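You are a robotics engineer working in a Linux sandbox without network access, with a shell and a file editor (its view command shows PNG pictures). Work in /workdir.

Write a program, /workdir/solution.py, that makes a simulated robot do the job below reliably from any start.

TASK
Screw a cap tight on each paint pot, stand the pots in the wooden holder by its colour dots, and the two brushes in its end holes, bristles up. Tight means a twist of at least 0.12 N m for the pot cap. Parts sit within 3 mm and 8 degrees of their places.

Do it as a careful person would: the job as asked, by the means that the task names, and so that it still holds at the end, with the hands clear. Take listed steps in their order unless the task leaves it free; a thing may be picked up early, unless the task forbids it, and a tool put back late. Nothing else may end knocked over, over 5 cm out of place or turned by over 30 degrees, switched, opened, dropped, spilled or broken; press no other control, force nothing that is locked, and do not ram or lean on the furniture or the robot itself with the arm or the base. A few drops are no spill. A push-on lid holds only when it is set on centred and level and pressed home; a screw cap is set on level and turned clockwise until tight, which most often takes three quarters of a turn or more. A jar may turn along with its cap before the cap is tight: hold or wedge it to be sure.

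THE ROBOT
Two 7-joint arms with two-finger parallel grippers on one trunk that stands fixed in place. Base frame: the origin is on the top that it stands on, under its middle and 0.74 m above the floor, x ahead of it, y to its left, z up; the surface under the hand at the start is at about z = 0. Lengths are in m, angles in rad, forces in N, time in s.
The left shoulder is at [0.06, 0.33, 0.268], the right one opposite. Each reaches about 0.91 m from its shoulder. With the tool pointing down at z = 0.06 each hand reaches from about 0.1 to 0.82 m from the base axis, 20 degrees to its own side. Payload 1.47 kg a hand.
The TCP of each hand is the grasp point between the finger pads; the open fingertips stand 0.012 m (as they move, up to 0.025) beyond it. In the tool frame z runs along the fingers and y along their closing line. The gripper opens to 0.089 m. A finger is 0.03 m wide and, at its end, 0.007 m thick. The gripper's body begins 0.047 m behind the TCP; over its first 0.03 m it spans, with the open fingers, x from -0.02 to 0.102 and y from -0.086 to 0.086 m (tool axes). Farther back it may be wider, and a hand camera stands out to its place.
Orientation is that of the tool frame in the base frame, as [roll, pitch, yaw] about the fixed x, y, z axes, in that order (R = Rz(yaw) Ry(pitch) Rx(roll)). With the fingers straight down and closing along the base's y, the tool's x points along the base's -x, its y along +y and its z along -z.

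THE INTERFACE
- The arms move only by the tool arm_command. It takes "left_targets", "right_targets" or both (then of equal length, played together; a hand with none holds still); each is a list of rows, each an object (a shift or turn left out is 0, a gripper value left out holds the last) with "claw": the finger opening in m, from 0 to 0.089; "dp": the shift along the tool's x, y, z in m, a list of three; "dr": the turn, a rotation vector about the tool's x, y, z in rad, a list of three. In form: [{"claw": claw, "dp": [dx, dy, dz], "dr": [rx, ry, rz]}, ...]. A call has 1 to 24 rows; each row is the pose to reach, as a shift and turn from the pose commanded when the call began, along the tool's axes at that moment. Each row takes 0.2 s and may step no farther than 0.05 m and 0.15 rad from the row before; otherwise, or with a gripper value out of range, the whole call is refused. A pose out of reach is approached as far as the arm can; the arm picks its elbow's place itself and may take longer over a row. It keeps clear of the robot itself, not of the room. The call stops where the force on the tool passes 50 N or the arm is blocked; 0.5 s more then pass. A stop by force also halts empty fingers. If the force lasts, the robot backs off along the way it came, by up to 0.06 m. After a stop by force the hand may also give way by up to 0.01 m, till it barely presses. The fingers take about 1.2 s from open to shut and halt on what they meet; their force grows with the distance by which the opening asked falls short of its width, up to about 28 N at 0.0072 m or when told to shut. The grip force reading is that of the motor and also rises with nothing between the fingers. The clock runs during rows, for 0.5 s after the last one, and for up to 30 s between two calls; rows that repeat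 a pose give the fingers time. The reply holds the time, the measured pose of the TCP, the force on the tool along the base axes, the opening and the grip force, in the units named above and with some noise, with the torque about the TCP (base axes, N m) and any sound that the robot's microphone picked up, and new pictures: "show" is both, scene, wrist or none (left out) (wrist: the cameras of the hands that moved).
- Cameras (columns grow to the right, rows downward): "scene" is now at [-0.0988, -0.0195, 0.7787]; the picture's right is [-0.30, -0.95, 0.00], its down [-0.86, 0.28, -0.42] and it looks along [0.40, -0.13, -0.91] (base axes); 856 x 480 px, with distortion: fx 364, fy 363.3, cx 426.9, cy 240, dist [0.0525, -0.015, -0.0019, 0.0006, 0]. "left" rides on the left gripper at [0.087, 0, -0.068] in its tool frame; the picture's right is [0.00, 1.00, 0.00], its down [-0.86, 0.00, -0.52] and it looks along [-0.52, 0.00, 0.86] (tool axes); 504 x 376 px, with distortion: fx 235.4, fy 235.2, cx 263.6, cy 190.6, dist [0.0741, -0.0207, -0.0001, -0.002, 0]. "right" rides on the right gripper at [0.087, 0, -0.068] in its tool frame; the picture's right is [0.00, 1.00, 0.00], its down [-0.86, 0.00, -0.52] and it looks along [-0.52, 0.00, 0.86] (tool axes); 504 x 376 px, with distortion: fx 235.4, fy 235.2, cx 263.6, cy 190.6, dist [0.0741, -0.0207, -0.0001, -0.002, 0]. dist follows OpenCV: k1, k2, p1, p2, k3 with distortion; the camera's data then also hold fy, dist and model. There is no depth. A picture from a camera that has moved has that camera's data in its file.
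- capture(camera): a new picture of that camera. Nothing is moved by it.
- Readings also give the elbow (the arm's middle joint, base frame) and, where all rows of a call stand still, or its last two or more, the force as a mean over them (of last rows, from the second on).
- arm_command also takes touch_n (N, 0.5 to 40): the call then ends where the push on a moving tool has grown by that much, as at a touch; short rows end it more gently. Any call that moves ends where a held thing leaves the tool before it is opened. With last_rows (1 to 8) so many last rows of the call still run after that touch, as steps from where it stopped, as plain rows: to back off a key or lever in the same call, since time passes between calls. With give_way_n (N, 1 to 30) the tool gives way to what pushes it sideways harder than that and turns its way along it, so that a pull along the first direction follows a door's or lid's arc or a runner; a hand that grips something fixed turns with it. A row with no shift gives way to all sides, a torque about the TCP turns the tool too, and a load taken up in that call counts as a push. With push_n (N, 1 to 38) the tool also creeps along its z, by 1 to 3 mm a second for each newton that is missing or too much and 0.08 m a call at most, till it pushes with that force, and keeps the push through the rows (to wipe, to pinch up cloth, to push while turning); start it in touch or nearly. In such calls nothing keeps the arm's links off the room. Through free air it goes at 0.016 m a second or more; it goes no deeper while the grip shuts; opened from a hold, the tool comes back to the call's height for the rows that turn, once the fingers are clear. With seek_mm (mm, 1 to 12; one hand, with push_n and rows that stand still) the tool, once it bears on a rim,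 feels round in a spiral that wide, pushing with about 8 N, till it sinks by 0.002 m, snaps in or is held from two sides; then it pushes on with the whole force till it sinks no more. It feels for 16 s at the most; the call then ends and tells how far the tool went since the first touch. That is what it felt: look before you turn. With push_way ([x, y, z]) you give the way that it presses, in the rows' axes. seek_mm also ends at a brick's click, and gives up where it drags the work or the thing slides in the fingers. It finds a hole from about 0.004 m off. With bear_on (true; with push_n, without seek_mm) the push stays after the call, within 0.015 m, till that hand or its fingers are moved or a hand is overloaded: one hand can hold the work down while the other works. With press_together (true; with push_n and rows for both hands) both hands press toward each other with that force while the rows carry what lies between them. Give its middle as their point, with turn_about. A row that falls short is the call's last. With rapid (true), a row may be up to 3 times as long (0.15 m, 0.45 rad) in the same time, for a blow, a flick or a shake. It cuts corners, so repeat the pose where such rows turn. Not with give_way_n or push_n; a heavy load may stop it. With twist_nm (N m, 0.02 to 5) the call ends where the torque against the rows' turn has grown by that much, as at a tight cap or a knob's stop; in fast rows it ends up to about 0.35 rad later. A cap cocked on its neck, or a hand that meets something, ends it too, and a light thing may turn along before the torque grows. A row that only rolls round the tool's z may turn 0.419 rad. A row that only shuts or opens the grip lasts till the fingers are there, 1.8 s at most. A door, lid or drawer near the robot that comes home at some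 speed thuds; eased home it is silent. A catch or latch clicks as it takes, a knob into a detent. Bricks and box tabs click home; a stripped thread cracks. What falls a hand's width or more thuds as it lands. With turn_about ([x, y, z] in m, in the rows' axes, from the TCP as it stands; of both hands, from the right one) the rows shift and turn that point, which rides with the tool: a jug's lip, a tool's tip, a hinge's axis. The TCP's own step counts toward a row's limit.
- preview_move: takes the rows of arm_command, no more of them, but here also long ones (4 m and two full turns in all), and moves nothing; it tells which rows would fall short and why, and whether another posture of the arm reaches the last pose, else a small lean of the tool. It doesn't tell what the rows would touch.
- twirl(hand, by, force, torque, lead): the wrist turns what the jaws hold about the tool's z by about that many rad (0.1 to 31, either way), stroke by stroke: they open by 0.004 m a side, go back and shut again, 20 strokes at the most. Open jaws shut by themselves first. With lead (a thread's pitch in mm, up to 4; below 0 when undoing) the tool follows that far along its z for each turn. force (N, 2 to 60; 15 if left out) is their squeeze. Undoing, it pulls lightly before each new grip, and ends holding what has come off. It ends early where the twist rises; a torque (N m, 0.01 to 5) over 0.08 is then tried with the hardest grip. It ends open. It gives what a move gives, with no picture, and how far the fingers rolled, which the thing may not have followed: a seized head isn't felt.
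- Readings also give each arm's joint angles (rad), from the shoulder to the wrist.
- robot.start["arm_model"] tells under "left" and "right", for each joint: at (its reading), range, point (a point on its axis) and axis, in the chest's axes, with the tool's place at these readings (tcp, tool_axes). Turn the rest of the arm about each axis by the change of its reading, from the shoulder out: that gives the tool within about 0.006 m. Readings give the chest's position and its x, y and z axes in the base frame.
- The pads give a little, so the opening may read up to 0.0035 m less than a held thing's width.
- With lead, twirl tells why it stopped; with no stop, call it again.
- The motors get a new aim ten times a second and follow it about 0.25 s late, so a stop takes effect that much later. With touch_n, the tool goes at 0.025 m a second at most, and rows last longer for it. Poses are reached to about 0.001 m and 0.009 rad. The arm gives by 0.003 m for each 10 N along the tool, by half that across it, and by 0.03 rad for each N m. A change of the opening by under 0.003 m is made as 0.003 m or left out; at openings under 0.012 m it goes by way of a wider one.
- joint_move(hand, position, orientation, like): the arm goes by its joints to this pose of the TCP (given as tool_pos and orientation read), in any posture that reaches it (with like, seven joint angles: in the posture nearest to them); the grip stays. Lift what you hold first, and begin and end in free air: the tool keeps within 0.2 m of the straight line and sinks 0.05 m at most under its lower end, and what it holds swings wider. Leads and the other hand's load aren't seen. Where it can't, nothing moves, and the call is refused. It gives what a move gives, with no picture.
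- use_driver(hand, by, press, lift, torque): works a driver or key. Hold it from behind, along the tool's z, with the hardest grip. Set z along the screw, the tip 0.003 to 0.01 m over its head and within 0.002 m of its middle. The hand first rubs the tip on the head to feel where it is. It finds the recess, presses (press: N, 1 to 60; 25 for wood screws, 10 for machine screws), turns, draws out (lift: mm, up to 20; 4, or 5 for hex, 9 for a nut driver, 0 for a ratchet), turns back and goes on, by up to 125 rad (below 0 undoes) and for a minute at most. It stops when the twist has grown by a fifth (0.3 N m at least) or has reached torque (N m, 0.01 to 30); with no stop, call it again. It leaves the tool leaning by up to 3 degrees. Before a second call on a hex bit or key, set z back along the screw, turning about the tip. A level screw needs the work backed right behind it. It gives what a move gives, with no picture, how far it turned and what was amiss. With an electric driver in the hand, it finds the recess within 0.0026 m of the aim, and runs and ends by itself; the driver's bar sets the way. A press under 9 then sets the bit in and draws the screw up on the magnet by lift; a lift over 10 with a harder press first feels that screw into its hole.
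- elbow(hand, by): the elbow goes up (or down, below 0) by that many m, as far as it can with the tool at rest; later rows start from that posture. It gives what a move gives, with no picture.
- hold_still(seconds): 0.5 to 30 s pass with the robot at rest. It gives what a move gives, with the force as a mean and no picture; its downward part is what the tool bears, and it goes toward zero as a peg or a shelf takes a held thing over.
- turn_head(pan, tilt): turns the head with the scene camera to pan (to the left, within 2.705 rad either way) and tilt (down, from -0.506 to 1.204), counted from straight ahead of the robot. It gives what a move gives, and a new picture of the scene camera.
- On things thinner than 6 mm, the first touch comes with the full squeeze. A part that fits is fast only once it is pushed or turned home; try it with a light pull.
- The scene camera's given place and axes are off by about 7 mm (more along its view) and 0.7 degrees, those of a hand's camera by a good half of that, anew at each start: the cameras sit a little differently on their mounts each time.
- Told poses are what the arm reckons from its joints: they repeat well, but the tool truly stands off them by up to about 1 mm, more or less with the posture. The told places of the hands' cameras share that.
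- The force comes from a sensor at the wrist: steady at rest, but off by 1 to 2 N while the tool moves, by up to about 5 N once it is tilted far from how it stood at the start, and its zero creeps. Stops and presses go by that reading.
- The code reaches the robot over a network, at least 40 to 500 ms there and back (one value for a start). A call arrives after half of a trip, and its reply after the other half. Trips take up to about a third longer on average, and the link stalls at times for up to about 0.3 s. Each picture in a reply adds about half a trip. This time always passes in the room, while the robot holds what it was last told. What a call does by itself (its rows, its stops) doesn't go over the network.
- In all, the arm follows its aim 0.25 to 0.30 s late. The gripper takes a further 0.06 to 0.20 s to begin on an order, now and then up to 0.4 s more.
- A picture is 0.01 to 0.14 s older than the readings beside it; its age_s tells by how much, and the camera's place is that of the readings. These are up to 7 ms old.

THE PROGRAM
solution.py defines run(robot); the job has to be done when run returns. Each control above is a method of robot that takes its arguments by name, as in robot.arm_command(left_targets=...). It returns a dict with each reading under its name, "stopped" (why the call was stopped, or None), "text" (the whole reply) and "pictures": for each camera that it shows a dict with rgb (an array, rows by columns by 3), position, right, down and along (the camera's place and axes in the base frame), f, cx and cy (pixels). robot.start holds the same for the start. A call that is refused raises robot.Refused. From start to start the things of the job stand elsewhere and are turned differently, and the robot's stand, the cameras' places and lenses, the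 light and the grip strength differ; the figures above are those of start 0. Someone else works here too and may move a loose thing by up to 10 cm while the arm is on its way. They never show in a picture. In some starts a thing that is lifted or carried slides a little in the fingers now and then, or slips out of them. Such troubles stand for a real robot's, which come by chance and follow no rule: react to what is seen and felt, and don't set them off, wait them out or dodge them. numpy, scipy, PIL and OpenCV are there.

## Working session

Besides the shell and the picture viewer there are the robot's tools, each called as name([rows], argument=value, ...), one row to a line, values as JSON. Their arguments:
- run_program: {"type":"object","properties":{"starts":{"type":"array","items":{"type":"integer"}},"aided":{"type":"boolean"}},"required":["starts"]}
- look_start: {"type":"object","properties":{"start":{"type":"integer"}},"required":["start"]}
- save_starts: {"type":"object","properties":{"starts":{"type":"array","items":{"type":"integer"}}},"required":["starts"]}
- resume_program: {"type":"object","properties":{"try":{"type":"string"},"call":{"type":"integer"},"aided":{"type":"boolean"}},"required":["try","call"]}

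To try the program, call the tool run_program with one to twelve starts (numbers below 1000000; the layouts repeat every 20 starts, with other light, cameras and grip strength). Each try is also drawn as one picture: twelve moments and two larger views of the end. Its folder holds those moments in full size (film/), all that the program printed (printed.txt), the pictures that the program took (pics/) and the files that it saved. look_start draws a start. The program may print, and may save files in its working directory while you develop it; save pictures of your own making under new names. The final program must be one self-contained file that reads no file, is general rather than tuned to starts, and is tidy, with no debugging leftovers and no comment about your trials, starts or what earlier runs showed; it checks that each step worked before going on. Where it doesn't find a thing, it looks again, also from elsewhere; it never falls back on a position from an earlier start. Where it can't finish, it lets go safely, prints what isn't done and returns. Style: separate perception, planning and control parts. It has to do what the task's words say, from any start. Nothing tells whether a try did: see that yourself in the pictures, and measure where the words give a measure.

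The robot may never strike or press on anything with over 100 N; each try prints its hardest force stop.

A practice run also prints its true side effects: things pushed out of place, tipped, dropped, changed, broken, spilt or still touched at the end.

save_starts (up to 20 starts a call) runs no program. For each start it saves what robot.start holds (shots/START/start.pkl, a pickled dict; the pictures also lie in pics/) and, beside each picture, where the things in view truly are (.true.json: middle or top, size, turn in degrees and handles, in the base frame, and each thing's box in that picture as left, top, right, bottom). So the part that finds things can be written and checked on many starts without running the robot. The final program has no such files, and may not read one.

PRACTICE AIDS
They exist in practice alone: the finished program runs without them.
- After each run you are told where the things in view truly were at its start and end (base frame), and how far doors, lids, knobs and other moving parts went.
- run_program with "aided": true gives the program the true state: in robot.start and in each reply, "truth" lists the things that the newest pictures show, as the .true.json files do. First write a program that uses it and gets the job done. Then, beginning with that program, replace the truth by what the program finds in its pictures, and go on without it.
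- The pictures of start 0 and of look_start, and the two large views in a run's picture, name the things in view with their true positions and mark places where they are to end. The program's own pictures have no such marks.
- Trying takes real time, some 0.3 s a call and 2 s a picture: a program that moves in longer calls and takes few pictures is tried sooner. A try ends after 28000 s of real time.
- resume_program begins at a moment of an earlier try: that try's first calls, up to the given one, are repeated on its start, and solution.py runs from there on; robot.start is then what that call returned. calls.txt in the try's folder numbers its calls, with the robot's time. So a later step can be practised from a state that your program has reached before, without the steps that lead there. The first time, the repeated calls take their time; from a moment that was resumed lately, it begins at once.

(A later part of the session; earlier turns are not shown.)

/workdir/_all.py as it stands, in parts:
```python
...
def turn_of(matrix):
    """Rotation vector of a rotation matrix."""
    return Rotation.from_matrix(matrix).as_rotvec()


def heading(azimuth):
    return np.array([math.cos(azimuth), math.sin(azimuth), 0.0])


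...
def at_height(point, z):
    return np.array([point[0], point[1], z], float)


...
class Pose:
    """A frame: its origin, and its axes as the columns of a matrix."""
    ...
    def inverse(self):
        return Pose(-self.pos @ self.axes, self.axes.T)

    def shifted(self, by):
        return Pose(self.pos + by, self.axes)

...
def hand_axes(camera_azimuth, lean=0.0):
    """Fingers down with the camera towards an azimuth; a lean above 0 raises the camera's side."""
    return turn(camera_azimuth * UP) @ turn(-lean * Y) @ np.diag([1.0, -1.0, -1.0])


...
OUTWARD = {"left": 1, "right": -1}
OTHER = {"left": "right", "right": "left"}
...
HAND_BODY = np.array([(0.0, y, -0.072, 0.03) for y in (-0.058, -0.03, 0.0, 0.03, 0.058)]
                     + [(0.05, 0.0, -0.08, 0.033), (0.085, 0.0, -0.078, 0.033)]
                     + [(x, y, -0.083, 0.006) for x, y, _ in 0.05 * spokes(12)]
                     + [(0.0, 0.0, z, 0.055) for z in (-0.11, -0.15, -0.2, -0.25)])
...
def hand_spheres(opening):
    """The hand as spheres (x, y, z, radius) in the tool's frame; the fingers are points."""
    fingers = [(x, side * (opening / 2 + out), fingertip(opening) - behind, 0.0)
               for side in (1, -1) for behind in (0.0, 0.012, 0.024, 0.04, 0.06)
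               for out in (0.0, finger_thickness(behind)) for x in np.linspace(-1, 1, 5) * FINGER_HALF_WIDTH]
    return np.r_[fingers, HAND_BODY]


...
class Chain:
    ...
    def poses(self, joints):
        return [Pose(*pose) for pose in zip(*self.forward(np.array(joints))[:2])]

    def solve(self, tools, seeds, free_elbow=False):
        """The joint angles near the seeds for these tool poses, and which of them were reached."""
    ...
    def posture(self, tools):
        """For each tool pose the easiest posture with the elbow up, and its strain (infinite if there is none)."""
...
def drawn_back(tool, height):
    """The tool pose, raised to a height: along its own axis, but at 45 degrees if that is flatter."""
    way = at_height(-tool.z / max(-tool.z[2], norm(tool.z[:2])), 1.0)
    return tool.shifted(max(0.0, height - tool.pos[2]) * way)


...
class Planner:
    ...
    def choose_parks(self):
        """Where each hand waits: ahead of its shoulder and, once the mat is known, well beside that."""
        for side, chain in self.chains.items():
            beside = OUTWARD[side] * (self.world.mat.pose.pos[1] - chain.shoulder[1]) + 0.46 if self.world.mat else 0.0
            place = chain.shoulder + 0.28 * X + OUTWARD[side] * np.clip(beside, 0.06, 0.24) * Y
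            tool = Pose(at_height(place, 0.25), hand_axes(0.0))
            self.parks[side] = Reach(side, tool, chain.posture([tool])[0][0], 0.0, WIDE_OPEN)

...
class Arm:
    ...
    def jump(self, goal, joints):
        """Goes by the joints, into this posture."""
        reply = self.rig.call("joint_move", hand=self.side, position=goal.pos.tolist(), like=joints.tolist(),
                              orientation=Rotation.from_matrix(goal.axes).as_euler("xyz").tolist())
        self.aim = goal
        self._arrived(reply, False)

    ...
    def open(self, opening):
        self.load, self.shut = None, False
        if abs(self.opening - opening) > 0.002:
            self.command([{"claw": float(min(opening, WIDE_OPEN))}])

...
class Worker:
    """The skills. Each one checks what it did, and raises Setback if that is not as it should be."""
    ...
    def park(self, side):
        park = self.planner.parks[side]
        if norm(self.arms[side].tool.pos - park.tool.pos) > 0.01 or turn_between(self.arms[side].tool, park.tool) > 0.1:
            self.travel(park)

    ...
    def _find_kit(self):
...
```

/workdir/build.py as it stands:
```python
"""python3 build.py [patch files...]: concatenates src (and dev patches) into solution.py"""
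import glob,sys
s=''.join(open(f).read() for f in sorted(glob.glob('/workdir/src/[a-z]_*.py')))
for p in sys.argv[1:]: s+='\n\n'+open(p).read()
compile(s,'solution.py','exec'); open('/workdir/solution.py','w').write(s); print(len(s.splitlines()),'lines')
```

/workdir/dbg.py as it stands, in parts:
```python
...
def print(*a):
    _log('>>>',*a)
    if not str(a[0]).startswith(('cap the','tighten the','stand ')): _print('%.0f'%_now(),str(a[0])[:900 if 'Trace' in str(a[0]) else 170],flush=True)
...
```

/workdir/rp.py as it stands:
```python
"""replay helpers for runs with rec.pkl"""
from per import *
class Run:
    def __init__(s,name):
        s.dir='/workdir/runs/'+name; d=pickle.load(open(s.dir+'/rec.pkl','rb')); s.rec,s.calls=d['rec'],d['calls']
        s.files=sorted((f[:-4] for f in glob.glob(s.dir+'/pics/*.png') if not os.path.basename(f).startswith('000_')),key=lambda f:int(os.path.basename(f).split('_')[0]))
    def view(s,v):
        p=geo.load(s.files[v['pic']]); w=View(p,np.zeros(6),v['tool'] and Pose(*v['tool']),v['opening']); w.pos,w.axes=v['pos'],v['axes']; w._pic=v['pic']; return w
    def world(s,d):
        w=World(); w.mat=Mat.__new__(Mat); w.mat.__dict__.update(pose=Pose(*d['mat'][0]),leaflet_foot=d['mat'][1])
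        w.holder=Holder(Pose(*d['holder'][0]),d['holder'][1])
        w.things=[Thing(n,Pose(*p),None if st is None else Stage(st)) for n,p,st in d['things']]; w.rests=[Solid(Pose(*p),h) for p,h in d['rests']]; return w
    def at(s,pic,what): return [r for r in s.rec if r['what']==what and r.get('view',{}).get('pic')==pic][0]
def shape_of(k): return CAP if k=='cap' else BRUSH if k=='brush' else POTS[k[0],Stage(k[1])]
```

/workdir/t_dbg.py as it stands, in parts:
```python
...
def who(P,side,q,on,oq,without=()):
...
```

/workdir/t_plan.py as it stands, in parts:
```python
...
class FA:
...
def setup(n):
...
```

run_program(starts=[500,503,507,512,515,518], aided=true)

```text
start 500: the program ran to its end; ended at 1735 s after 988 calls; force stops 0; side effects: none; picture: runs/038_start500/film.png
truly, at the start (base frame, m): paint pot middle [0.409, -0.159, 0.031], turned -90.0 degrees; paint pot middle [0.406, 0.054, 0.031], turned 86.0 degrees; paint pot middle [0.395, -0.312, 0.031], turned 163.0 degrees; paint pot middle [0.409, -0.091, 0.031], turned -80.0 degrees; paint pot middle [0.409, -0.227, 0.031], turned -103.0 degrees; paint pot middle [0.389, -0.009, 0.031], turned -54.0 degrees; chubby brush middle [0.308, 0.11, 0.025], turned -90.0 degrees; chubby brush middle [0.308, -0.36, 0.025], turned -90.0 degrees; pot cap middle [0.1, 0.038, 0.007], turned -102.0 degrees; pot cap middle [0.214, -0.023, 0.016], turned 130.0 degrees; pot cap middle [0.156, -0.115, 0.016], turned -64.0 degrees; pot cap middle [0.159, -0.193, 0.016], turned 94.0 degrees; pot cap middle [0.239, -0.24, 0.016], turned 5.0 degrees; pot cap middle [0.179, -0.282, 0.016], turned 7.0 degrees; paints leaflet middle [0.571, -0.125, 0.142], turned -90.0 degrees;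 paints project board middle [0.412, -0.125, 0.013], turned -90.0 degrees
truly, at the end (base frame, m): paint pot middle [0.314, -0.02, 0.037], turned -14.0 degrees; paint pot middle [0.315, -0.061, 0.037], turned -85.0 degrees; paint pot middle [0.314, -0.103, 0.037], turned -100.0 degrees; paint pot middle [0.316, -0.146, 0.037], turned -50.0 degrees; paint pot middle [0.314, -0.188, 0.037], turned -12.0 degrees; paint pot middle [0.316, -0.228, 0.037], turned 98.0 degrees; chubby brush middle [0.315, 0.024, 0.086], turned 61.0 degrees; chubby brush middle [0.316, -0.272, 0.086], turned 16.0 degrees; pot cap middle [0.315, -0.061, 0.055], turned -109.0 degrees; pot cap middle [0.316, -0.228, 0.055], turned 82.0 degrees; pot cap middle [0.316, -0.146, 0.055], turned 175.0 degrees; pot cap middle [0.314, -0.02, 0.055], turned 20.0 degrees; pot cap middle [0.314, -0.188, 0.055], turned -69.0 degrees; pot cap middle [0.314, -0.103, 0.055], turned -1.0 degrees; blue tape gun middle [0.263, 0.577, 0.029], turned 5.0 degrees
293 DROP orange pot at [342.4  86.1 103.5]
295 setback while trying to tighten the orange pot: dropped
822 DROP cap at [322.9  -2.3  84.9]
825 setback while trying to cap the brown pot: dropped
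1045 DROP orange pot at [421.1  85.1  98.5]
1048 setback while trying to stand the orange pot in the holder: dropped
1143 DROP orange pot at [259.6  32.6 100.4]
1146 setback while trying to stand the orange pot in the holder: dropped
1215 DROP orange pot at [205.5  34.9  38.4]
1217 setback while trying to stand the orange pot in the holder: dropped
1515 DROP brush at [325.9  43.7 147.1]
1518 setback while trying to stand a brush in the first end hole: dropped
1600 setback while trying to stand a brush in the first end hole: the brush slipped out of the fingers
1735 all done

start 503: the program ran to its end; ended at 2039 s after 964 calls; force stops 0; side effects: none; picture: runs/038_start503/film.png
truly, at the start (base frame, m): paint pot middle [0.409, -0.059, 0.031], turned -90.0 degrees; paint pot middle [0.41, 0.162, 0.031], turned 25.0 degrees; paint pot middle [0.382, -0.19, 0.031], turned 17.0 degrees; paint pot middle [0.409, 0.009, 0.031], turned -80.0 degrees; paint pot middle [0.409, -0.127, 0.031], turned -103.0 degrees; paint pot middle [0.414, 0.092, 0.031], turned -101.0 degrees; chubby brush middle [0.308, 0.21, 0.025], turned -90.0 degrees; chubby brush middle [0.308, -0.26, 0.025], turned -90.0 degrees; pot cap middle [0.137, 0.168, 0.012], turned -175.0 degrees; pot cap middle [0.133, 0.019, 0.011], turned -33.0 degrees; pot cap middle [0.204, 0.009, 0.016], turned 170.0 degrees; pot cap middle [0.23, -0.051, 0.016], turned -138.0 degrees; pot cap middle [0.167, -0.079, 0.016], turned -115.0 degrees; pot cap middle [0.206, -0.195, 0.016], turned -70.0 degrees; paints leaflet middle [0.571, -0.025, 0.142], turned -90.0 degrees; paints project board middle [0.412, -0.025, 0.013], turned -90.0 degrees
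truly, at the end (base frame, m): paint pot middle [0.314, 0.079, 0.037], turned 152.0 degrees; paint pot middle [0.313, 0.037, 0.037], turned 58.0 degrees; paint pot middle [0.313, -0.003, 0.037], turned 112.0 degrees; paint pot middle [0.313, -0.045, 0.037], turned 17.0 degrees; paint pot middle [0.314, -0.087, 0.037], turned -58.0 degrees; paint pot middle [0.313, -0.131, 0.037], turned -86.0 degrees; chubby brush middle [0.314, 0.123, 0.086], turned 60.0 degrees; chubby brush middle [0.313, -0.173, 0.086], turned 29.0 degrees; pot cap middle [0.313, 0.037, 0.055], turned -17.0 degrees; pot cap middle [0.313, -0.131, 0.055], turned 147.0 degrees; pot cap middle [0.313, -0.045, 0.055], turned 72.0 degrees; pot cap middle [0.314, 0.079, 0.055], turned -91.0 degrees; pot cap middle [0.314, -0.087, 0.055], turned 110.0 degrees; pot cap middle [0.313, -0.003, 0.055], turned -140.0 degrees; blue tape gun middle [0.263, 0.677, 0.029], turned 5.0 degrees
645 DROP pink pot at [403.9  10.3  58.1]
648 setback while trying to tighten the pink pot: dropped
794 setback while trying to tighten the pink pot: the pink pot does not go home
906 DROP pink pot at [ 199.8 -145.8   50.4]
910 setback while trying to tighten the pink pot: dropped
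1540 DROP blue pot at [ 407.8 -123.    59.2]
1544 setback while trying to stand the blue pot in the holder: dropped
1680 DROP brush at [335.3 210.5 122.2]
1683 setback while trying to stand a brush in the first end hole: dropped
1747 setback while trying to stand a brush in the first end hole: the left fingers shut to 0.0260 m, not on what was meant
1816 setback while trying to stand a brush in the first end hole: the left fingers shut to 0.0260 m, not on what was meant
2039 all done

start 507: the program ran to its end; ended at 2302 s after 1107 calls; force stops 0; side effects: none; picture: runs/038_start507/film.png
truly, at the start (base frame, m): paint pot middle [0.409, -0.159, 0.031], turned -90.0 degrees; paint pot middle [0.381, 0.049, 0.031], turned 127.0 degrees; paint pot middle [0.409, -0.296, 0.031], turned -97.0 degrees; paint pot middle [0.409, -0.091, 0.031], turned -80.0 degrees; paint pot middle [0.409, -0.227, 0.031], turned -103.0 degrees; paint pot middle [0.409, -0.022, 0.031], turned -74.0 degrees; chubby brush middle [0.308, 0.11, 0.025], turned -90.0 degrees; chubby brush middle [0.308, -0.36, 0.025], turned -90.0 degrees; pot cap middle [0.15, 0.031, 0.016], turned -51.0 degrees; pot cap middle [0.181, -0.04, 0.016], turned -166.0 degrees; pot cap middle [0.239, -0.094, 0.016], turned 160.0 degrees; pot cap middle [0.138, -0.211, 0.012], turned 173.0 degrees; pot cap middle [0.201, -0.232, 0.016], turned 134.0 degrees; pot cap middle [0.137, -0.27, 0.012], turned 4.0 degrees; paints leaflet middle [0.571, -0.125, 0.142], turned -90.0 degrees; paints project board middle [0.412, -0.125, 0.013], turned -90.0 degrees
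truly, at the end (base frame, m): paint pot middle [0.314, -0.02, 0.037], turned -25.0 degrees; paint pot middle [0.135, 0.042, 0.022], turned 103.0 degrees; paint pot middle [0.314, -0.103, 0.037], turned 145.0 degrees; paint pot middle [0.414, -0.097, 0.031], turned -68.0 degrees; paint pot middle [0.432, 0.101, 0.031], turned 144.0 degrees; paint pot middle [0.427, -0.039, 0.031], turned -49.0 degrees; chubby brush middle [0.308, 0.11, 0.025], turned -90.0 degrees; chubby brush middle [0.308, -0.36, 0.025], turned -90.0 degrees; pot cap middle [0.118, 0.043, 0.018], turned 101.0 degrees; pot cap middle [0.427, -0.039, 0.049], turned 69.0 degrees; pot cap middle [0.414, -0.097, 0.049], turned -23.0 degrees; pot cap middle [0.314, -0.02, 0.055], turned 60.0 degrees; pot cap middle [0.432, 0.101, 0.049], turned -144.0 degrees; pot cap middle [0.314, -0.103, 0.055], turned 148.0 degrees; blue tape gun middle [0.263, 0.577, 0.029], turned 5.0 degrees
231 DROP cap at [250.8  58.2  86.1]
234 setback while trying to cap the orange pot: dropped
894 DROP blue pot at [ 392.  -185.4  116.8]
897 setback while trying to tighten the blue pot: dropped
1252 DROP orange pot at [353.2  -6.1  98.1]
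1255 setback while trying to stand the orange pot in the holder: dropped
1364 DROP orange pot at [216.7  48.6 131.4]
1366 setback while trying to stand the orange pot in the holder: dropped
1444 setback while trying to stand the orange pot in the holder: there is no way to set down the orange pot
1535 setback while trying to stand the orange pot in the holder: there is no way to set down the orange pot
1624 setback while trying to stand the orange pot in the holder: there is no way to set down the orange pot
1713 setback while trying to stand the orange pot in the holder: the fingers met something on the way to the orange pot
1792 setback while trying to stand the orange pot in the holder: the fingers met something on the way to the orange pot
1872 setback while trying to stand the orange pot in the holder: the fingers met something on the way to the orange pot
1956 setback while trying to stand the orange pot in the holder: there is no way to set down the orange pot
2047 setback while trying to stand the orange pot in the holder: there is no way to set down the orange pot
2125 DROP red pot at [ 410.  -300.8   58.3]
2128 setback while trying to stand the red pot in the holder: dropped
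2295 setback while trying to stand the pink pot in the holder: the pink pot slipped out of the fingers
2302 not done: cap the pink pot; stand the orange pot in the holder; stand the pink pot in the holder; stand the blue pot in the holder; stand the brown pot in the holder; sta

start 512: the program ran to its end; ended at 1976 s after 977 calls; force stops 0; side effects: none; picture: runs/038_start512/film.png
truly, at the start (base frame, m): paint pot middle [0.482, -0.172, 0.031], turned 118.0 degrees; paint pot middle [0.443, 0.068, 0.031], turned 57.0 degrees; paint pot middle [0.427, -0.312, 0.031], turned -47.0 degrees; paint pot middle [0.491, -0.1, 0.031], turned -11.0 degrees; paint pot middle [0.459, -0.227, 0.031], turned -103.0 degrees; paint pot middle [0.459, -0.022, 0.031], turned -74.0 degrees; chubby brush middle [0.358, 0.11, 0.025], turned -90.0 degrees; chubby brush middle [0.358, -0.36, 0.025], turned -90.0 degrees; pot cap middle [0.14, 0.061, 0.007], turned 69.0 degrees; pot cap middle [0.24, -0.006, 0.016], turned -170.0 degrees; pot cap middle [0.235, -0.103, 0.016], turned -72.0 degrees; pot cap middle [0.22, -0.165, 0.016], turned -124.0 degrees; pot cap middle [0.188, -0.254, 0.012], turned 110.0 degrees; pot cap middle [0.254, -0.343, 0.016], turned 3.0 degrees; paints leaflet middle [0.621, -0.125, 0.142], turned -90.0 degrees; paints project board middle [0.462, -0.125, 0.013], turned -90.0 degrees
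truly, at the end (base frame, m): paint pot middle [0.365, -0.02, 0.037], turned 113.0 degrees; paint pot middle [0.365, -0.061, 0.037], turned 56.0 degrees; paint pot middle [0.365, -0.104, 0.037], turned 58.0 degrees; paint pot middle [0.365, -0.146, 0.037], turned 41.0 degrees; paint pot middle [0.365, -0.188, 0.037], turned -37.0 degrees; paint pot middle [0.365, -0.23, 0.037], turned -55.0 degrees; chubby brush middle [0.363, 0.023, 0.086], turned 165.0 degrees; chubby brush middle [0.365, -0.272, 0.086], turned 15.0 degrees; pot cap middle [0.365, -0.061, 0.055], turned -142.0 degrees; pot cap middle [0.365, -0.23, 0.055], turned -2.0 degrees; pot cap middle [0.365, -0.146, 0.055], turned 131.0 degrees; pot cap middle [0.365, -0.02, 0.055], turned 81.0 degrees; pot cap middle [0.365, -0.188, 0.055], turned -153.0 degrees; pot cap middle [0.365, -0.104, 0.055], turned -72.0 degrees; blue tape gun middle [0.313, 0.577, 0.029], turned 5.0 degrees
87 DROP cap at [ 219.  -163.2   27.9]
90 setback while trying to cap the yellow pot: dropped
404 DROP orange pot at [440.5  70.1  58.8]
406 setback while trying to tighten the orange pot: dropped
515 DROP orange pot at [444.3  70.1  92.2]
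518 setback while trying to tighten the orange pot: dropped
922 DROP pink pot at [333.8 -42.5 164.6]
925 setback while trying to tighten the pink pot: dropped
1011 DROP pink pot at [478.9 127.7 128.4]
1014 setback while trying to tighten the pink pot: dropped
1235 setback while trying to cap the blue pot: the left arm did not get there: out of reach
1333 setback while trying to cap the blue pot: the left arm did not get there: out of reach
1976 all done

start 515: the program ran to its end; ended at 1282 s after 775 calls; force stops 0; side effects: none; picture: runs/038_start515/film.png
truly, at the start (base frame, m): paint pot middle [0.459, -0.059, 0.031], turned -90.0 degrees; paint pot middle [0.47, 0.147, 0.031], turned -141.0 degrees; paint pot middle [0.488, -0.197, 0.031], turned -164.0 degrees; paint pot middle [0.459, 0.009, 0.031], turned -80.0 degrees; paint pot middle [0.486, -0.133, 0.031], turned 122.0 degrees; paint pot middle [0.459, 0.078, 0.031], turned -74.0 degrees; chubby brush middle [0.358, 0.21, 0.025], turned -90.0 degrees; chubby brush middle [0.358, -0.26, 0.025], turned -90.0 degrees; pot cap middle [0.227, 0.179, 0.016], turned 131.0 degrees; pot cap middle [0.193, 0.097, 0.014], turned 89.0 degrees; pot cap middle [0.286, 0.046, 0.016], turned -51.0 degrees; pot cap middle [0.231, -0.044, 0.016], turned -177.0 degrees; pot cap middle [0.188, -0.105, 0.013], turned -59.0 degrees; pot cap middle [0.219, -0.234, 0.016], turned 76.0 degrees; paints leaflet middle [0.621, -0.025, 0.142], turned -90.0 degrees; paint holder middle [0.357, -0.025, 0.021], turned -90.0 degrees
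truly, at the end (base frame, m): paint pot middle [0.364, 0.079, 0.037], turned 149.0 degrees; paint pot middle [0.363, 0.037, 0.037], turned -66.0 degrees; paint pot middle [0.363, -0.004, 0.037], turned -148.0 degrees; paint pot middle [0.363, -0.046, 0.037], turned 130.0 degrees; paint pot middle [0.363, -0.088, 0.037], turned 115.0 degrees; paint pot middle [0.363, -0.13, 0.037], turned 137.0 degrees; chubby brush middle [0.364, 0.122, 0.086], turned -180.0 degrees; chubby brush middle [0.363, -0.173, 0.086], turned 29.0 degrees; pot cap middle [0.363, 0.037, 0.055], turned 11.0 degrees; pot cap middle [0.363, -0.046, 0.055], turned 84.0 degrees; pot cap middle [0.363, -0.13, 0.055], turned -2.0 degrees; pot cap middle [0.364, 0.079, 0.055], turned -151.0 degrees; pot cap middle [0.363, -0.088, 0.055], turned 117.0 degrees; pot cap middle [0.363, -0.004, 0.055], turned -59.0 degrees; blue tape gun middle [0.313, 0.677, 0.029], turned 5.0 degrees
74 DROP cap at [267.7 -32.   87.1]
77 setback while trying to cap the yellow pot: dropped
528 setback while trying to cap the pink pot: the cap is not where it was
1282 all done

start 518: the program ran to its end; ended at 1624 s after 879 calls; force stops 0; side effects: none; picture: runs/038_start518/film.png
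truly, at the start (base frame, m): paint pot middle [0.377, -0.118, 0.031], turned -26.0 degrees; paint pot middle [0.429, 0.101, 0.031], turned 113.0 degrees; paint pot middle [0.409, -0.246, 0.031], turned -97.0 degrees; paint pot middle [0.409, -0.041, 0.031], turned -80.0 degrees; paint pot middle [0.445, -0.135, 0.031], turned -5.0 degrees; paint pot middle [0.409, 0.028, 0.031], turned -74.0 degrees; chubby brush middle [0.308, 0.16, 0.025], turned -90.0 degrees; chubby brush middle [0.308, -0.31, 0.025], turned -90.0 degrees; pot cap middle [0.157, 0.117, 0.016], turned 11.0 degrees; pot cap middle [0.148, -0.003, 0.016], turned -16.0 degrees; pot cap middle [0.204, -0.041, 0.016], turned 170.0 degrees; pot cap middle [0.207, -0.109, 0.016], turned -150.0 degrees; pot cap middle [0.176, -0.185, 0.016], turned 111.0 degrees; pot cap middle [0.206, -0.245, 0.016], turned -70.0 degrees; paints leaflet middle [0.571, -0.075, 0.142], turned -90.0 degrees; paint holder middle [0.307, -0.075, 0.021], turned -90.0 degrees
truly, at the end (base frame, m): paint pot middle [0.315, 0.028, 0.037], turned 64.0 degrees; paint pot middle [0.315, -0.015, 0.037], turned 118.0 degrees; paint pot middle [0.314, -0.057, 0.037], turned -6.0 degrees; paint pot middle [0.313, -0.099, 0.037], turned 146.0 degrees; paint pot middle [0.315, -0.141, 0.037], turned -173.0 degrees; paint pot middle [0.315, -0.181, 0.037], turned -43.0 degrees; chubby brush middle [0.314, 0.071, 0.086], turned 22.0 degrees; chubby brush middle [0.315, -0.226, 0.086], turned 30.0 degrees; pot cap middle [0.315, -0.015, 0.055], turned 166.0 degrees; pot cap middle [0.315, -0.181, 0.055], turned -135.0 degrees; pot cap middle [0.313, -0.099, 0.055], turned -174.0 degrees; pot cap middle [0.315, -0.141, 0.055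], turned -123.0 degrees; pot cap middle [0.315, 0.028, 0.055], turned 36.0 degrees; pot cap middle [0.314, -0.057, 0.055], turned -144.0 degrees; blue tape gun middle [0.263, 0.627, 0.029], turned 5.0 degrees
292 DROP orange pot at [430.9 102.6  58.8]
295 setback while trying to tighten the orange pot: dropped
411 DROP orange pot at [183.7  83.3  52.8]
414 setback while trying to tighten the orange pot: dropped
784 DROP pink pot at [407.8 -45.1  45. ]
787 setback while trying to tighten the pink pot: dropped
996 DROP blue pot at [ 436.1 -132.4  101.6]
999 setback while trying to tighten the blue pot: dropped
1473 DROP brush at [306.8 161.   51.3]
1476 setback while trying to stand a brush in the first end hole: dropped
1624 all done
```

```bash
cd /workdir && python3 build.py && awk '$1>1364 && $1<1720' runs/038_start507/log.txt | grep -v "az.* tilt0 c0.0. o88\|tilt0 c0.1. o88" | cut -c1-180 | head -70
```

```text
2291 lines
1364.9 #736      SOUND heard: thud
1366.4 #737  >>> setback while trying to stand the orange pot in the holder: dropped
1366.4 #737  recover 
1366.4 #737    withdraw 
1366.4 #737    unload 
1366.4 #737    withdraw 
1370.7 #740  survey 
1398.9 #758    take_stock: holder [ 306.8 -125.1   33. ] -0.1
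1398.9 #758  >>> stand the orange pot in the holder
1398.9 #758  set_aside 
1398.9 #758    travel r [131.7  47.6  38.2] az163 tilt43 c4.65 o43 q[ 1.1  0.4  0.   2.2  0.6  1.2 -2.3]
1433.2 #762    track: p139 orange pot4 [138.8  41.6  22.6] t108 err [-1.  -1.4 -1. ] tilt 107 capz 18
1442.4 #765    clasp: right 0.0343 tool [132.1  46.4  38.1]
1443.9 #767    SLID [-2.   0.1  1.1] 2 deg
1443.9 #767    check_load: p140 grip [-18.    0.1   8.4] z [30.  -0.2 48.8] orange pot4 [139.3  41.6  61. ] t106 err [ 0.4 -1.4 -2.7] tilt 107 capz 18
1443.9 #767  >>> setback while trying to stand the orange pot in the holder: there is no way to set down the orange pot
1443.9 #767  recover 
1443.9 #767    withdraw 
1443.9 #767    unload 
1443.9 #768      check_load: p141 grip [-18.    0.1   8.4] z [30.  -0.2 48.8] orange pot4 [139.2  41.7  60.8] t106 err [ 0.4 -1.3 -2.9] tilt 107 capz 18
1451.2 #769      lower: True off [ 0.1 -0.1 -2.1]
1453.8 #771    withdraw 
1462.8 #774  survey 
1489.5 #792    take_stock: holder [ 306.7 -125.1   33. ] -0.1
1489.5 #792  >>> stand the orange pot in the holder
1489.5 #792  set_aside 
1489.5 #792    travel r [126.5  46.9  37. ] az163 tilt44 c5.15 o52 q[ 1.1  0.4  0.   2.2  0.6  1.2 -2.3]
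1524.1 #796    track: p151 orange pot4 [138.7  40.9  22.4] t108 err [-0.2 -1.1 -1.2] tilt 107 capz 18
1533.4 #799    clasp: right 0.0343 tool [126.9  45.6  37.1]
1534.7 #801    check_load: p152 grip [-20.1   0.1   2.4] z [27.8 -0.2 50.1] orange pot4 [139.7  41.1  63.3] t109 err [-0.1 -0.9 -0.3] tilt 107 capz 19
1534.7 #801  >>> setback while trying to stand the orange pot in the holder: there is no way to set down the orange pot
1534.7 #801  recover 
1534.7 #801    withdraw 
1534.7 #801    unload 
1534.7 #802      check_load: p153 grip [-20.1   0.1   2.4] z [27.8 -0.2 50.1] orange pot4 [139.6  41.1  63.1] t109 err [-0.2 -0.9 -0.5] tilt 107 capz 19
1542.3 #803      lower: True off [-0.2 -0.  -0.2]
1544.7 #805    withdraw 
1553.9 #809  survey 
1578.8 #827    take_stock: holder [ 306.7 -125.1   33. ] -0.1
1578.8 #827  >>> stand the orange pot in the holder
1578.8 #827  set_aside 
1578.8 #827    travel r [130.7  46.1  35.1] az154 tilt59 c6.30 o52 q[ 1.   0.6  0.   2.1  0.7  1.4 -2.5]
1613.7 #831    track: p163 orange pot4 [137.3  41.   21.9] t107 err [-0.6 -1.  -0.8] tilt 106 capz 18
1623.1 #834    clasp: right 0.0343 tool [130.6  44.9  35.8]
1624.5 #836    check_load: p164 grip [-16.4  -0.1   0.8] z [13.8 -0.2 55.6] orange pot4 [138.1  40.5  62.3] t108 err [-0.7 -0.5 -0.3] tilt 106 capz 19
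1624.5 #836  >>> setback while trying to stand the orange pot in the holder: there is no way to set down the orange pot
1624.5 #836  recover 
1624.5 #836    withdraw 
1624.5 #836    unload 
1624.5 #837      check_load: p165 grip [-16.4  -0.1   0.8] z [13.8 -0.2 55.6] orange pot4 [138.   40.5  62.2] t108 err [ 0.2 -0.5 -0.4] tilt 106 capz 18
1631.4 #838      lower: True off [ 0.  -0.2 -0.4]
1634.0 #840    withdraw 
1643.3 #844  survey 
1669.3 #862    take_stock: holder [ 306.7 -125.    33. ] -0.1
1669.3 #862  >>> stand the orange pot in the holder
1669.3 #862  set_aside 
1669.3 #862    travel r [148.   52.1  43.3] az147 tilt49 c6.99 o43 q[ 1.   0.5  0.   2.   0.5  1.4 -2. ]
1704.5 #866    track: p175 orange pot4 [136.2  40.3  21.7] t106 err [-0.6 -1.8 -1. ] tilt 105 capz 18
1713.3 #868  >>> setback while trying to stand the orange pot in the holder: the fingers met something on the way to the orange pot
1713.3 #868  recover 
1713.3 #868    withdraw 
1713.3 #868    withdraw 
```

```bash
cd /workdir && grep -B7 "did not get there" runs/038_start512/log.txt runs/037_start1252/log.txt -h | cut -c1-420; grep -h -A14 ">>> cap the blue" runs/038_start512/log.txt | tail -16 | cut -c1-170
```

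```text
1209.8 #582    travel l [ 180.9 -252.6   34.2] az25 tilt15 c2.37 o52 q[1.3 0.6 0.  1.9 0.3 0.4 1.5]
1223.0 #587    track: p117 cap [ 186.1 -252.7   11.5] t22 err [-1.9  1.3 -0.5] tilt 21
1231.2 #590    clasp: left 0.0340 tool [ 178.6 -251.2   34.1]
1232.6 #592    SLID [ 1.3  0.1 -1.6] 0 deg
1232.6 #592    check_load: p118 grip [11.7  0.1 19.8] z [-28.7  -0.1 -49.6] cap [ 189.3 -242.1   52.1] t22 err [-0.7  0.9  0.1] tilt 21
1232.6 #592    travel l [261.9 -84.2  40.5] az75 tilt30 c0.64 o46 q[1.1 0.2 0.  2.4 1.4 0.4 1.1]
1235.3 #593      TEXT time: 1235.3 | left_tool_pos: [0.1855, -0.232, 0.1117] | left_orientation: [2.955, 0.191, 0.431] | left_wrist_force: [0.1, 0.0, -0.9] | left_moment: [-0.06, 0.05, -0.03] | left_grip_width: 0.034 | left_finger_force: 27.9 | left_joint angles: [0.257, 0.815, 1.208, 1.943, -0.878, 0.792, 2.309] | left_elbow: [0.2662, 0.225, 0.4551] | left hand out of reach, approached as far as the arm can: row 2 (
1235.3 #593  >>> setback while trying to cap the blue pot: the left arm did not get there: out of reach
--
1314.9 #622    travel l [ 180.9 -253.6   34.2] az25 tilt15 c2.54 o52 q[1.3 0.6 0.  1.9 0.4 0.4 1.5]
1320.8 #626    track: p129 cap [ 186.4 -253.8   11.4] t21 err [-1.6  1.2 -0.6] tilt 21
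1329.3 #629    clasp: left 0.0340 tool [ 178.6 -253.5   34.3]
1330.7 #631    UNSEEN
1330.7 #631    check_load: p130 grip [11.2  0.  21.4] z [-28.5   0.  -49.7] cap [ 189.2 -244.5   51.7] t21 err [-2.8  0.5 -1.3] tilt 21
1330.7 #631    travel l [261.4 -83.4  41.6] az135 tilt30 c0.67 o46 q[ 1.   0.2  0.   2.4 -1.8  0.1 -1.1]
1333.4 #632      TEXT time: 1333.4 | left_tool_pos: [0.1867, -0.2345, 0.1111] | left_orientation: [2.96, 0.194, 0.431] | left_wrist_force: [0.5, 0.0, -0.9] | left_moment: [-0.06, 0.08, -0.03] | left_grip_width: 0.034 | left_finger_force: 28.1 | left_joint angles: [1.278, 0.372, 0.04, 1.981, 0.257, 0.59, 1.562] | left_elbow: [0.103, 0.1811, 0.5222] | left hand out of reach, approached as far as the arm can: row 2 (row
1333.4 #632  >>> setback while trying to cap the blue pot: the left arm did not get there: out of reach
--
 648.7 #337  set_aside 
 648.7 #337    travel r [ 340.2 -570.   250. ] az0 tilt0 c0.00 o88 q[-0.7 -0.4  0.   2.3 -0.   1.2 -0.7]
 656.4 #339    travel l [ 180.8 -252.1   34.9] az24 tilt15 c2.40 o52 q[1.3 0.6 0.  1.9 0.3 0.4 1.5]
 661.6 #341      TEXT time: 661.6 | left_tool_pos: [0.1932, -0.2181, 0.1683] | left_orientation: [2.951, 0.183, 0.417] | left_wrist_force: [0.4, -0.1, 0.5] | left_moment: [0.04, 0.05, -0.02] | left_grip_width: 0.06 | left_finger_force: 0.0 | left_joint angles: [1.258, 0.236, 0.033, 1.993, 0.222, 0.71, 1.571] | left_elbow: [0.095, 0.2159, 0.5409] | left hand out of reach, approached as far as the arm can: row 2 (row 2
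 661.6 #341    travel l [340. 390. 250.] az0 tilt0 c0.00 o88 q[-0.2 -0.7  0.   2.6 -0.   1.2 -0.2]
 667.0 #343    travel l [ 180.8 -252.1   34.9] az24 tilt15 c2.40 o52 q[1.3 0.6 0.  1.9 0.3 0.4 1.5]
 672.4 #345      TEXT time: 672.4 | left_tool_pos: [0.1931, -0.2172, 0.1691] | left_orientation: [2.948, 0.183, 0.415] | left_wrist_force: [0.3, 0.0, 0.4] | left_moment: [0.03, 0.05, -0.02] | left_grip_width: 0.06 | left_finger_force: 0.1 | left_joint angles: [1.234, 0.23, 0.059, 2.0, 0.215, 0.703, 1.574] | left_elbow: [0.096, 0.2181, 0.5411] | left hand out of reach, approached as far as the arm can: row 2 (row 2: t
 672.4 #345  >>> setback while trying to cap the blue pot: the left arm did not get there: out of reach
--
1395.0 #665  >>> cap the blue pot
1395.0 #665  set_aside 
1395.0 #665    travel r [ 340.1 -569.9  250. ] az0 tilt0 c0.00 o88 q[-0.7 -0.4  0.   2.3  0.   1.2 -0.7]
1422.5 #666    travel l [ 182.7 -234.9   34.9] az25 tilt14 c2.50 o52 q[1.4 0.5 0.  2.  0.2 0.4 1.6]
1428.4 #670    track: p140 cap [ 190.2 -234.7   12.9] t26 err [-0.8  1.3 -0.1] tilt 26
1437.0 #673    clasp: left 0.0340 tool [ 180.  -233.7   34.6]
1438.4 #675    check_load: p141 grip [11.6  0.1 21.1] z [-28.5   0.1 -49.7] cap [ 189.9 -223.9   52.6] t25 err [-1.1  0.1 -0.4] tilt 24
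1438.4 #675    travel l [262.  -84.5  41.6] az-105 tilt30 c0.79 o46 q[ 1.2  0.6  0.   1.8 -0.3  1.2 -0.4]
1444.3 #677    check_load: p142 grip [11.4  0.3 21. ] z [-28.5   0.2 -49.7] cap [260.6 -81.3  40.2] t0 err [-1.4  1.7  0.2] tilt 1
1447.3 #678    lower: True off [0.1 1.5 0. ]
1450.2 #680  travel l [339.9 390.1 250. ] az0 tilt0 c0.00 o88 q[-0.2 -0.7  0.   2.6  0.   1.2 -0.2]
1455.3 #682  travel r [262.  -84.   35.4] az90 tilt0 c0.55 o52 q[ 0.9 -0.1  0.   2.8  0.   0.4 -0.7]
1460.9 #686  track: p143 cap [263.4 -82.9  15.5] t0 err [ 0.4  0.1 -0.5] tilt 0
1467.6 #689  clasp: right 0.0340 tool [263.2 -83.2  35.5]
1469.0 #691  check_load: p144 grip [-1.   0.5 20. ] z [  0.   -0.1 -57.3] cap [264.4 -83.2  55.3] t0 err [ 1.4 -0.2 -0.7] tilt 0
```

```bash
cd /workdir && grep -h "TEXT" runs/03[2-8]_*/log.txt | sed 's/.*left hand out/left hand out/; s/.*right hand out/right hand out/' | cut -c1-200 | head; cat > t_m6.py <<'EOF'
from rp import *
np.set_printoptions(precision=2,suppress=True,linewidth=200)
R=Run(sys.argv[1])
for i in range(int(sys.argv[2])-1,int(sys.argv[3])):
    c,p,r=R.calls[i]
    if 'left_tool_pos' in r:
        for s in ('left','right'): print(i+1,c,s,np.array(r[s+'_tool_pos'])*1e3,np.array(r[s+'_joint angles']),np.array(r[s+'_elbow'])*1e3,r['stopped'])
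EOF
python3 t_m6.py 038_start512 591 593; python3 t_m6.py 037_start1252 340 341; grep -l TEXT runs/03[0-8]_*/log.txt; cat t_dbg.py | head -30
```

```text
left hand out of reach, approached as far as the arm can: row 2 (row 2: the arm would meet
left hand out of reach, approached as far as the arm can: row 2 (row 2: the arm would meet th
left hand out of reach, approached as far as the arm can: row 2 (row 2: the arm would
left hand out of reach, approached as far as the arm can: row 5 (row 5: the arm wou
left hand out of reach, approached as far as the arm can: row 1 (row 1: the arm would
left hand out of reach, approached as far as the arm can: row 2 (row 2: the arm would me
left hand out of reach, approached as far as the arm can: row 1 (row 1: the arm would me
left hand out of reach, approached as far as the arm can: row 1 (row 1: the arm would me
left hand out of reach, approached as far as the arm can: row 1 (row 1: the arm would me
left hand out of reach, approached as far as the arm can: row 1 (row 1: the arm would m
591 arm_command left [ 182.1 -241.6   73.8] [ 0.34  0.89  1.12  1.92 -0.96  0.74  2.35] [272.1 206.  435.9] None
591 arm_command right [ 340.1 -570.   249.8] [-0.68 -0.35 -0.02  2.33 -0.01  1.17 -0.7 ] [  19.1 -298.2  561. ] None
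593 arm_command left [ 185.5 -232.   111.7] [ 0.26  0.81  1.21  1.94 -0.88  0.79  2.31] [266.2 225.  455.1] None
593 arm_command right [ 340.1 -570.   249.9] [-0.68 -0.35 -0.02  2.33 -0.01  1.17 -0.7 ] [  19.1 -298.2  561. ] None
340 joint_move left [ 197.6 -205.7  215.1] [1.25 0.14 0.02 1.97 0.21 0.82 1.58] [ 88.1 240.9 551. ] None
340 joint_move right [ 340.1 -569.9  250.2] [-0.67 -0.36 -0.03  2.33 -0.01  1.16 -0.69] [  16.9 -297.8  561.2] None
341 arm_command left [ 193.2 -218.1  168.3] [1.26 0.24 0.03 1.99 0.22 0.71 1.57] [ 95.  215.9 540.9] None
341 arm_command right [ 340.  -569.9  250.3] [-0.67 -0.36 -0.03  2.33 -0.01  1.16 -0.69] [  16.9 -297.8  561.2] None
runs/037_start1252/log.txt
runs/038_start512/log.txt
from t_plan import *
def who(P,side,q,on,oq,without=()):
    c,r=P.chains[side].spheres(q[None],on); c=c[0]; w=P.world; out=[]
    names=[str(i) if isinstance(i,Thing) else 'holder' for i in (w.holder,*w.things) if i not in without]+['leaflet']+['rest']*len(w.rests)+['post']*3+['col']*2
    for n,s in zip(names,w.solids(without)+w.rests+HEAD_POST+P.chains[OTHER[side]].column):
        d=s.distance(c)-r; out.append((d.min(),n,d.argmin()-len(on)))
    (o,),orr=P.chains[OTHER[side]].spheres(oq[None],np.r_[HAND_BODY,FINGERS_BULK])
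    for k,(cc,rr) in enumerate(zip(o,orr)):
        d=np.linalg.norm(c-cc,axis=-1)-rr-r; out.append((d.min(),'oth%d'%(k-len(o)),d.argmin()-len(on)))
    return ' '.join('%s/%d:%.0f'%(n,i,d*1e3) for d,n,i in sorted(out)[:3])
if __name__=='__main__':
  w,P,arms=setup(7)
  cap=min(w.named('cap'),key=lambda c:apart(c.pose.pos,(0.137,-0.27)))
  G=list(P.grasps(cap)); print(len(G)); print(P.parks['right'].joints)
  for side in ['left']:
    tools=[g[1] for g in G]; q,c=P.chains[side].posture(tools)
    gr,gap=P.gaps(side,q,hand_spheres(0.052),P.parks[OTHER[side]].joints,[cap])
    for g,qq,cc,a,b in zip(G,q,c,gr,gap):
        if np.isfinite(cc) and b>-0.03:
            print(side,'lean %.0f az %.0f tilt %.0f'%(np.degrees(g[0]),np.degrees(azimuth_of(g[1].axes[:,0])),180-np.degrees(g[1].tilt)),'weak %.2f'%g[2])
            for h in (0,0.03,0.06,0.15):
                q2=P.chains[side].solve([g[1].shifted(h*UP)],[qq])[0][0]
                print('    ',h,who(P,side,q2,hand_spheres(0.052),P.parks['right'].joints,[cap]))
```

```bash
cd /workdir && cat > t_m8.py <<'EOF'
from rp import *
from t_plan import FA,desc,setup
from t_dbg import who
np.set_printoptions(precision=2,suppress=True,linewidth=200)
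w,P,arms=setup(12); ch=P.chains['left']; oq=np.array([-0.67,-0.36,-0.03,2.33,-0.01,1.16,-0.69])
for q,dz,op in (([1.258, 0.236, 0.033, 1.993, 0.222, 0.71, 1.571],-1,0.06),([1.278, 0.372, 0.04, 1.981, 0.257, 0.59, 1.562],1,0.034)):
    q=np.array(q); t=ch.poses([q])[0]
    for d in (0,0.01,0.02,0.03,0.045,0.06):
        p=drawn_back(t,t.pos[2]+d) if dz>0 else t.shifted(d*t.z); qq=ch.solve([p],[q])[0][0]
        print(p.pos*1e3,who(P,'left',qq,hand_spheres(op),oq))
    print()
print(len(HAND_BODY),[(i-len(HAND_BODY),tuple((x*1e3).round())) for i,x in enumerate(HAND_BODY)])
EOF
python3 t_m8.py | cut -c1-900; cat p_prev.py | head -40; grep -h "would meet" -r runs/0[0-3]*/printed.txt runs/0[0-3]*/log.txt 2>/dev/null | sed 's/.*would meet/would meet/' | cut -c1-80 | sort | uniq -c | sort -rn | head
```

```text
[ 193.45 -217.9   168.39] oth-6/-11:29 post/2:47 oth-5/-4:48
[ 192.59 -220.35  158.73] oth-6/-11:28 post/2:46 oth-5/-3:48
[ 191.72 -222.8   149.07] oth-6/-11:28 post/2:44 oth-5/-3:47
[ 190.86 -225.25  139.42] oth-6/-11:29 post/2:43 oth-5/-3:47
[ 189.56 -228.92  124.93] oth-6/-4:29 post/2:41 oth-5/-3:49
[ 188.27 -232.59  110.45] oth-6/-4:30 post/2:39 oth-5/-2:48

[ 185.54 -234.41  110.85] oth-6/-4:27 post/2:39 oth-5/-2:46
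[ 186.55 -231.89  120.85] oth-6/-4:27 post/2:40 oth-5/-2:47
[ 187.55 -229.37  130.85] oth-6/-4:27 post/2:41 oth-5/-3:46
[ 188.56 -226.85  140.85] oth-6/-11:26 post/2:42 oth-5/-3:46
[ 190.07 -223.07  155.85] oth-6/-11:26 post/2:45 oth-5/-3:46
[ 191.58 -219.3   170.85] oth-6/-11:27 oth-5/-4:46 post/2:47

23 [(-23, (np.float64(0.0), np.float64(-58.0), np.float64(-72.0), np.float64(30.0))), (-22, (np.float64(0.0), np.float64(-30.0), np.float64(-72.0), np.float64(30.0))), (-21, (np.float64(0.0), np.float64(0.0), np.float64(-72.0), np.float64(30.0))), (-20, (np.float64(0.0), np.float64(30.0), np.float64(-72.0), np.float64(30.0))), (-19, (np.float64(0.0), np.float64(58.0), np.float64(-72.0), np.float64(30.0))), (-18, (np.float64(50.0), np.float64(0.0), np.float64(-80.0), np.float64(33.0))), (-17, (np.float64(85.0), np.float64(0.0), np.float64(-78.0), np.float64(33.0))), (-16, (np.float64(48.0), np.float64(13.0), np.float64(-83.0), np.float64(6.0))), (-15, (np.float64(35.0), np.float64(35.0), np.float64(-83.0), np.float64(6.0))), (-14, (np.float64(13.0), np.float64(48.0), np.float64(-83.0), np.float64(6.0))), (-13, (np.float64(-13.0), np.float64(48.0), np.float64(-83.0), np.float64(6.0))), (-1
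import re
def run(robot):
    w=Worker(robot); W=w.world; P=w.planner
    H=np.array([0.307,-0.125])
    W.mat=Mat(level_pose(H[0]+0.105,H[1],MAT_TOP),0.064); W.holder=Holder(level_pose(H[0],H[1],HOLDER_TOP),list(PAINTS))
    P.choose_parks()
    t=math.radians(21); cap=Thing('cap',Pose.along(np.array([0.137,-0.27,0.012]),np.array([-math.sin(t),0,math.cos(t)])))
    W.things.append(cap)
    for s in w.arms: w.park(s)
    F=open('log.txt','w'); tip=fingertip(0.034)
    for side in w.arms:
        arm=w.arms[side]; arm.open(0.046)
        hover=Pose(np.array([0.24,-0.22,0.17]),hand_axes(-2.6,0.8))
        q=P.chains[side].posture([hover])[0][0]
        arm.jump(hover,q)
        for lean in (60,70,80):
          for az in (15,30,45):
            for x,depth in ((-0.011,0.003),(-0.014,0.003)):
              for op in (0.052,0.043):
                axes=cap.pose.axes@hand_axes(math.radians(az),math.radians(lean))
                tool=Pose(cap.pose.pos-axes@np.array([x,0,tip-depth]),axes)
                steps=[arm.aim.inverse()@p for p in (tool.shifted(-0.06*tool.z),tool)]
                r=robot.preview_move(**{side+'_targets':[{'claw':op,'dp':s.pos.tolist(),'dr':turn_of(s.axes).tolist()} for s in steps]})
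                qq,c=P.chains[side].posture([tool]); gr,gap=P.gaps(side,qq,hand_spheres(op),P.parks[OTHER[side]].joints,[cap])
                m=re.search(r'\(row (\d): ([^;]*); short by ([\d.]+)',r['text'])
                print(side,lean,az,x,op,'tilt %.0f'%(180-math.degrees(tool.tilt)),'c %.1f gr %.1f gap %.1f'%(c[0],gr[0]*1e3,gap[0]*1e3),(m[1],m[2][-14:],m[3]) if m else 'OK',file=F,flush=True)
        arm.jump(P.parks[side].tool,P.parks[side].joints)
      3 would meet the robot's body; short by 0.03 m and 0.0 rad; no clear posture reach
      2 would meet the robot's body; short by 0.017 m and 0.0 rad; no clear posture reac
      1 would meet the robot's body; short by 0.199 m and 0.681 rad; no clear posture re
      1 would meet the robot's body; short by 0.153 m and 0.524 rad; no clear posture re
      1 would meet the robot's body; short by 0.149 m and 0.628 rad; no clear posture re
      1 would meet the robot's body; short by 0.149 m and 0.436 rad; no clear posture re
      1 would meet the robot's body; short by 0.122 m and 0.349 rad; no clear posture re
      1 would meet the robot's body; short by 0.118 m and 0.454 rad; no clear posture re
      1 would meet the robot's body; short by 0.114 m and 0.332 rad; no clear posture re
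      1 would meet the robot's body; short by 0.114 m and 0.244 rad; no clear posture re
```

```bash
cd /workdir && cat > p_prev2.py <<'EOF'
import re,pickle
def run(robot):
    w=Worker(robot); W=w.world; P=w.planner
    scene=w._find_kit(); P.choose_parks()
    for s in w.arms: w.park(s)
    out=[]
    for side in w.arms:
        arm=w.arms[side]; arm.open(0.052); sg=OUTWARD[OTHER[side]]; S=P.chains[OTHER[side]].shoulder
        hover=Pose(np.array([0.27,sg*0.15,0.2]),hand_axes(-sg*0.4,0.0))
        q=P.chains[side].posture([hover])[0][0]
        arm.jump(hover,q)
        for az in (5,25,45,65,85):
          for z in (0.04,0.08,0.11,0.14,0.17,0.21):
            for yaw,lean in ((25,0),(75,0),(-30,0),(120,0),(-90,0),(30,-15)):
                d=heading(-sg*math.radians(az)); axes=hand_axes(-sg*math.radians(yaw),math.radians(lean))
                a=Pose(at_height(S+0.25*d,z),axes); b=Pose(at_height(S+0.10*d,z),axes)
                steps=[arm.aim.inverse()@p for p in (a,b)]
                r=robot.preview_move(**{side+'_targets':[{'dp':s.pos.tolist(),'dr':turn_of(s.axes).tolist()} for s in steps]})
                out.append(dict(side=side,az=az,z=z,yaw=yaw,lean=lean,a=(a.pos,a.axes),b=(b.pos,b.axes),text=r['text'],oq=w.arms[OTHER[side]].joints,q=arm.joints))
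        arm.jump(P.parks[side].tool,P.parks[side].joints)
    pickle.dump(out,open('prev.pkl','wb'))
EOF
python3 build.py p_prev2.py
```

```text
2314 lines
```

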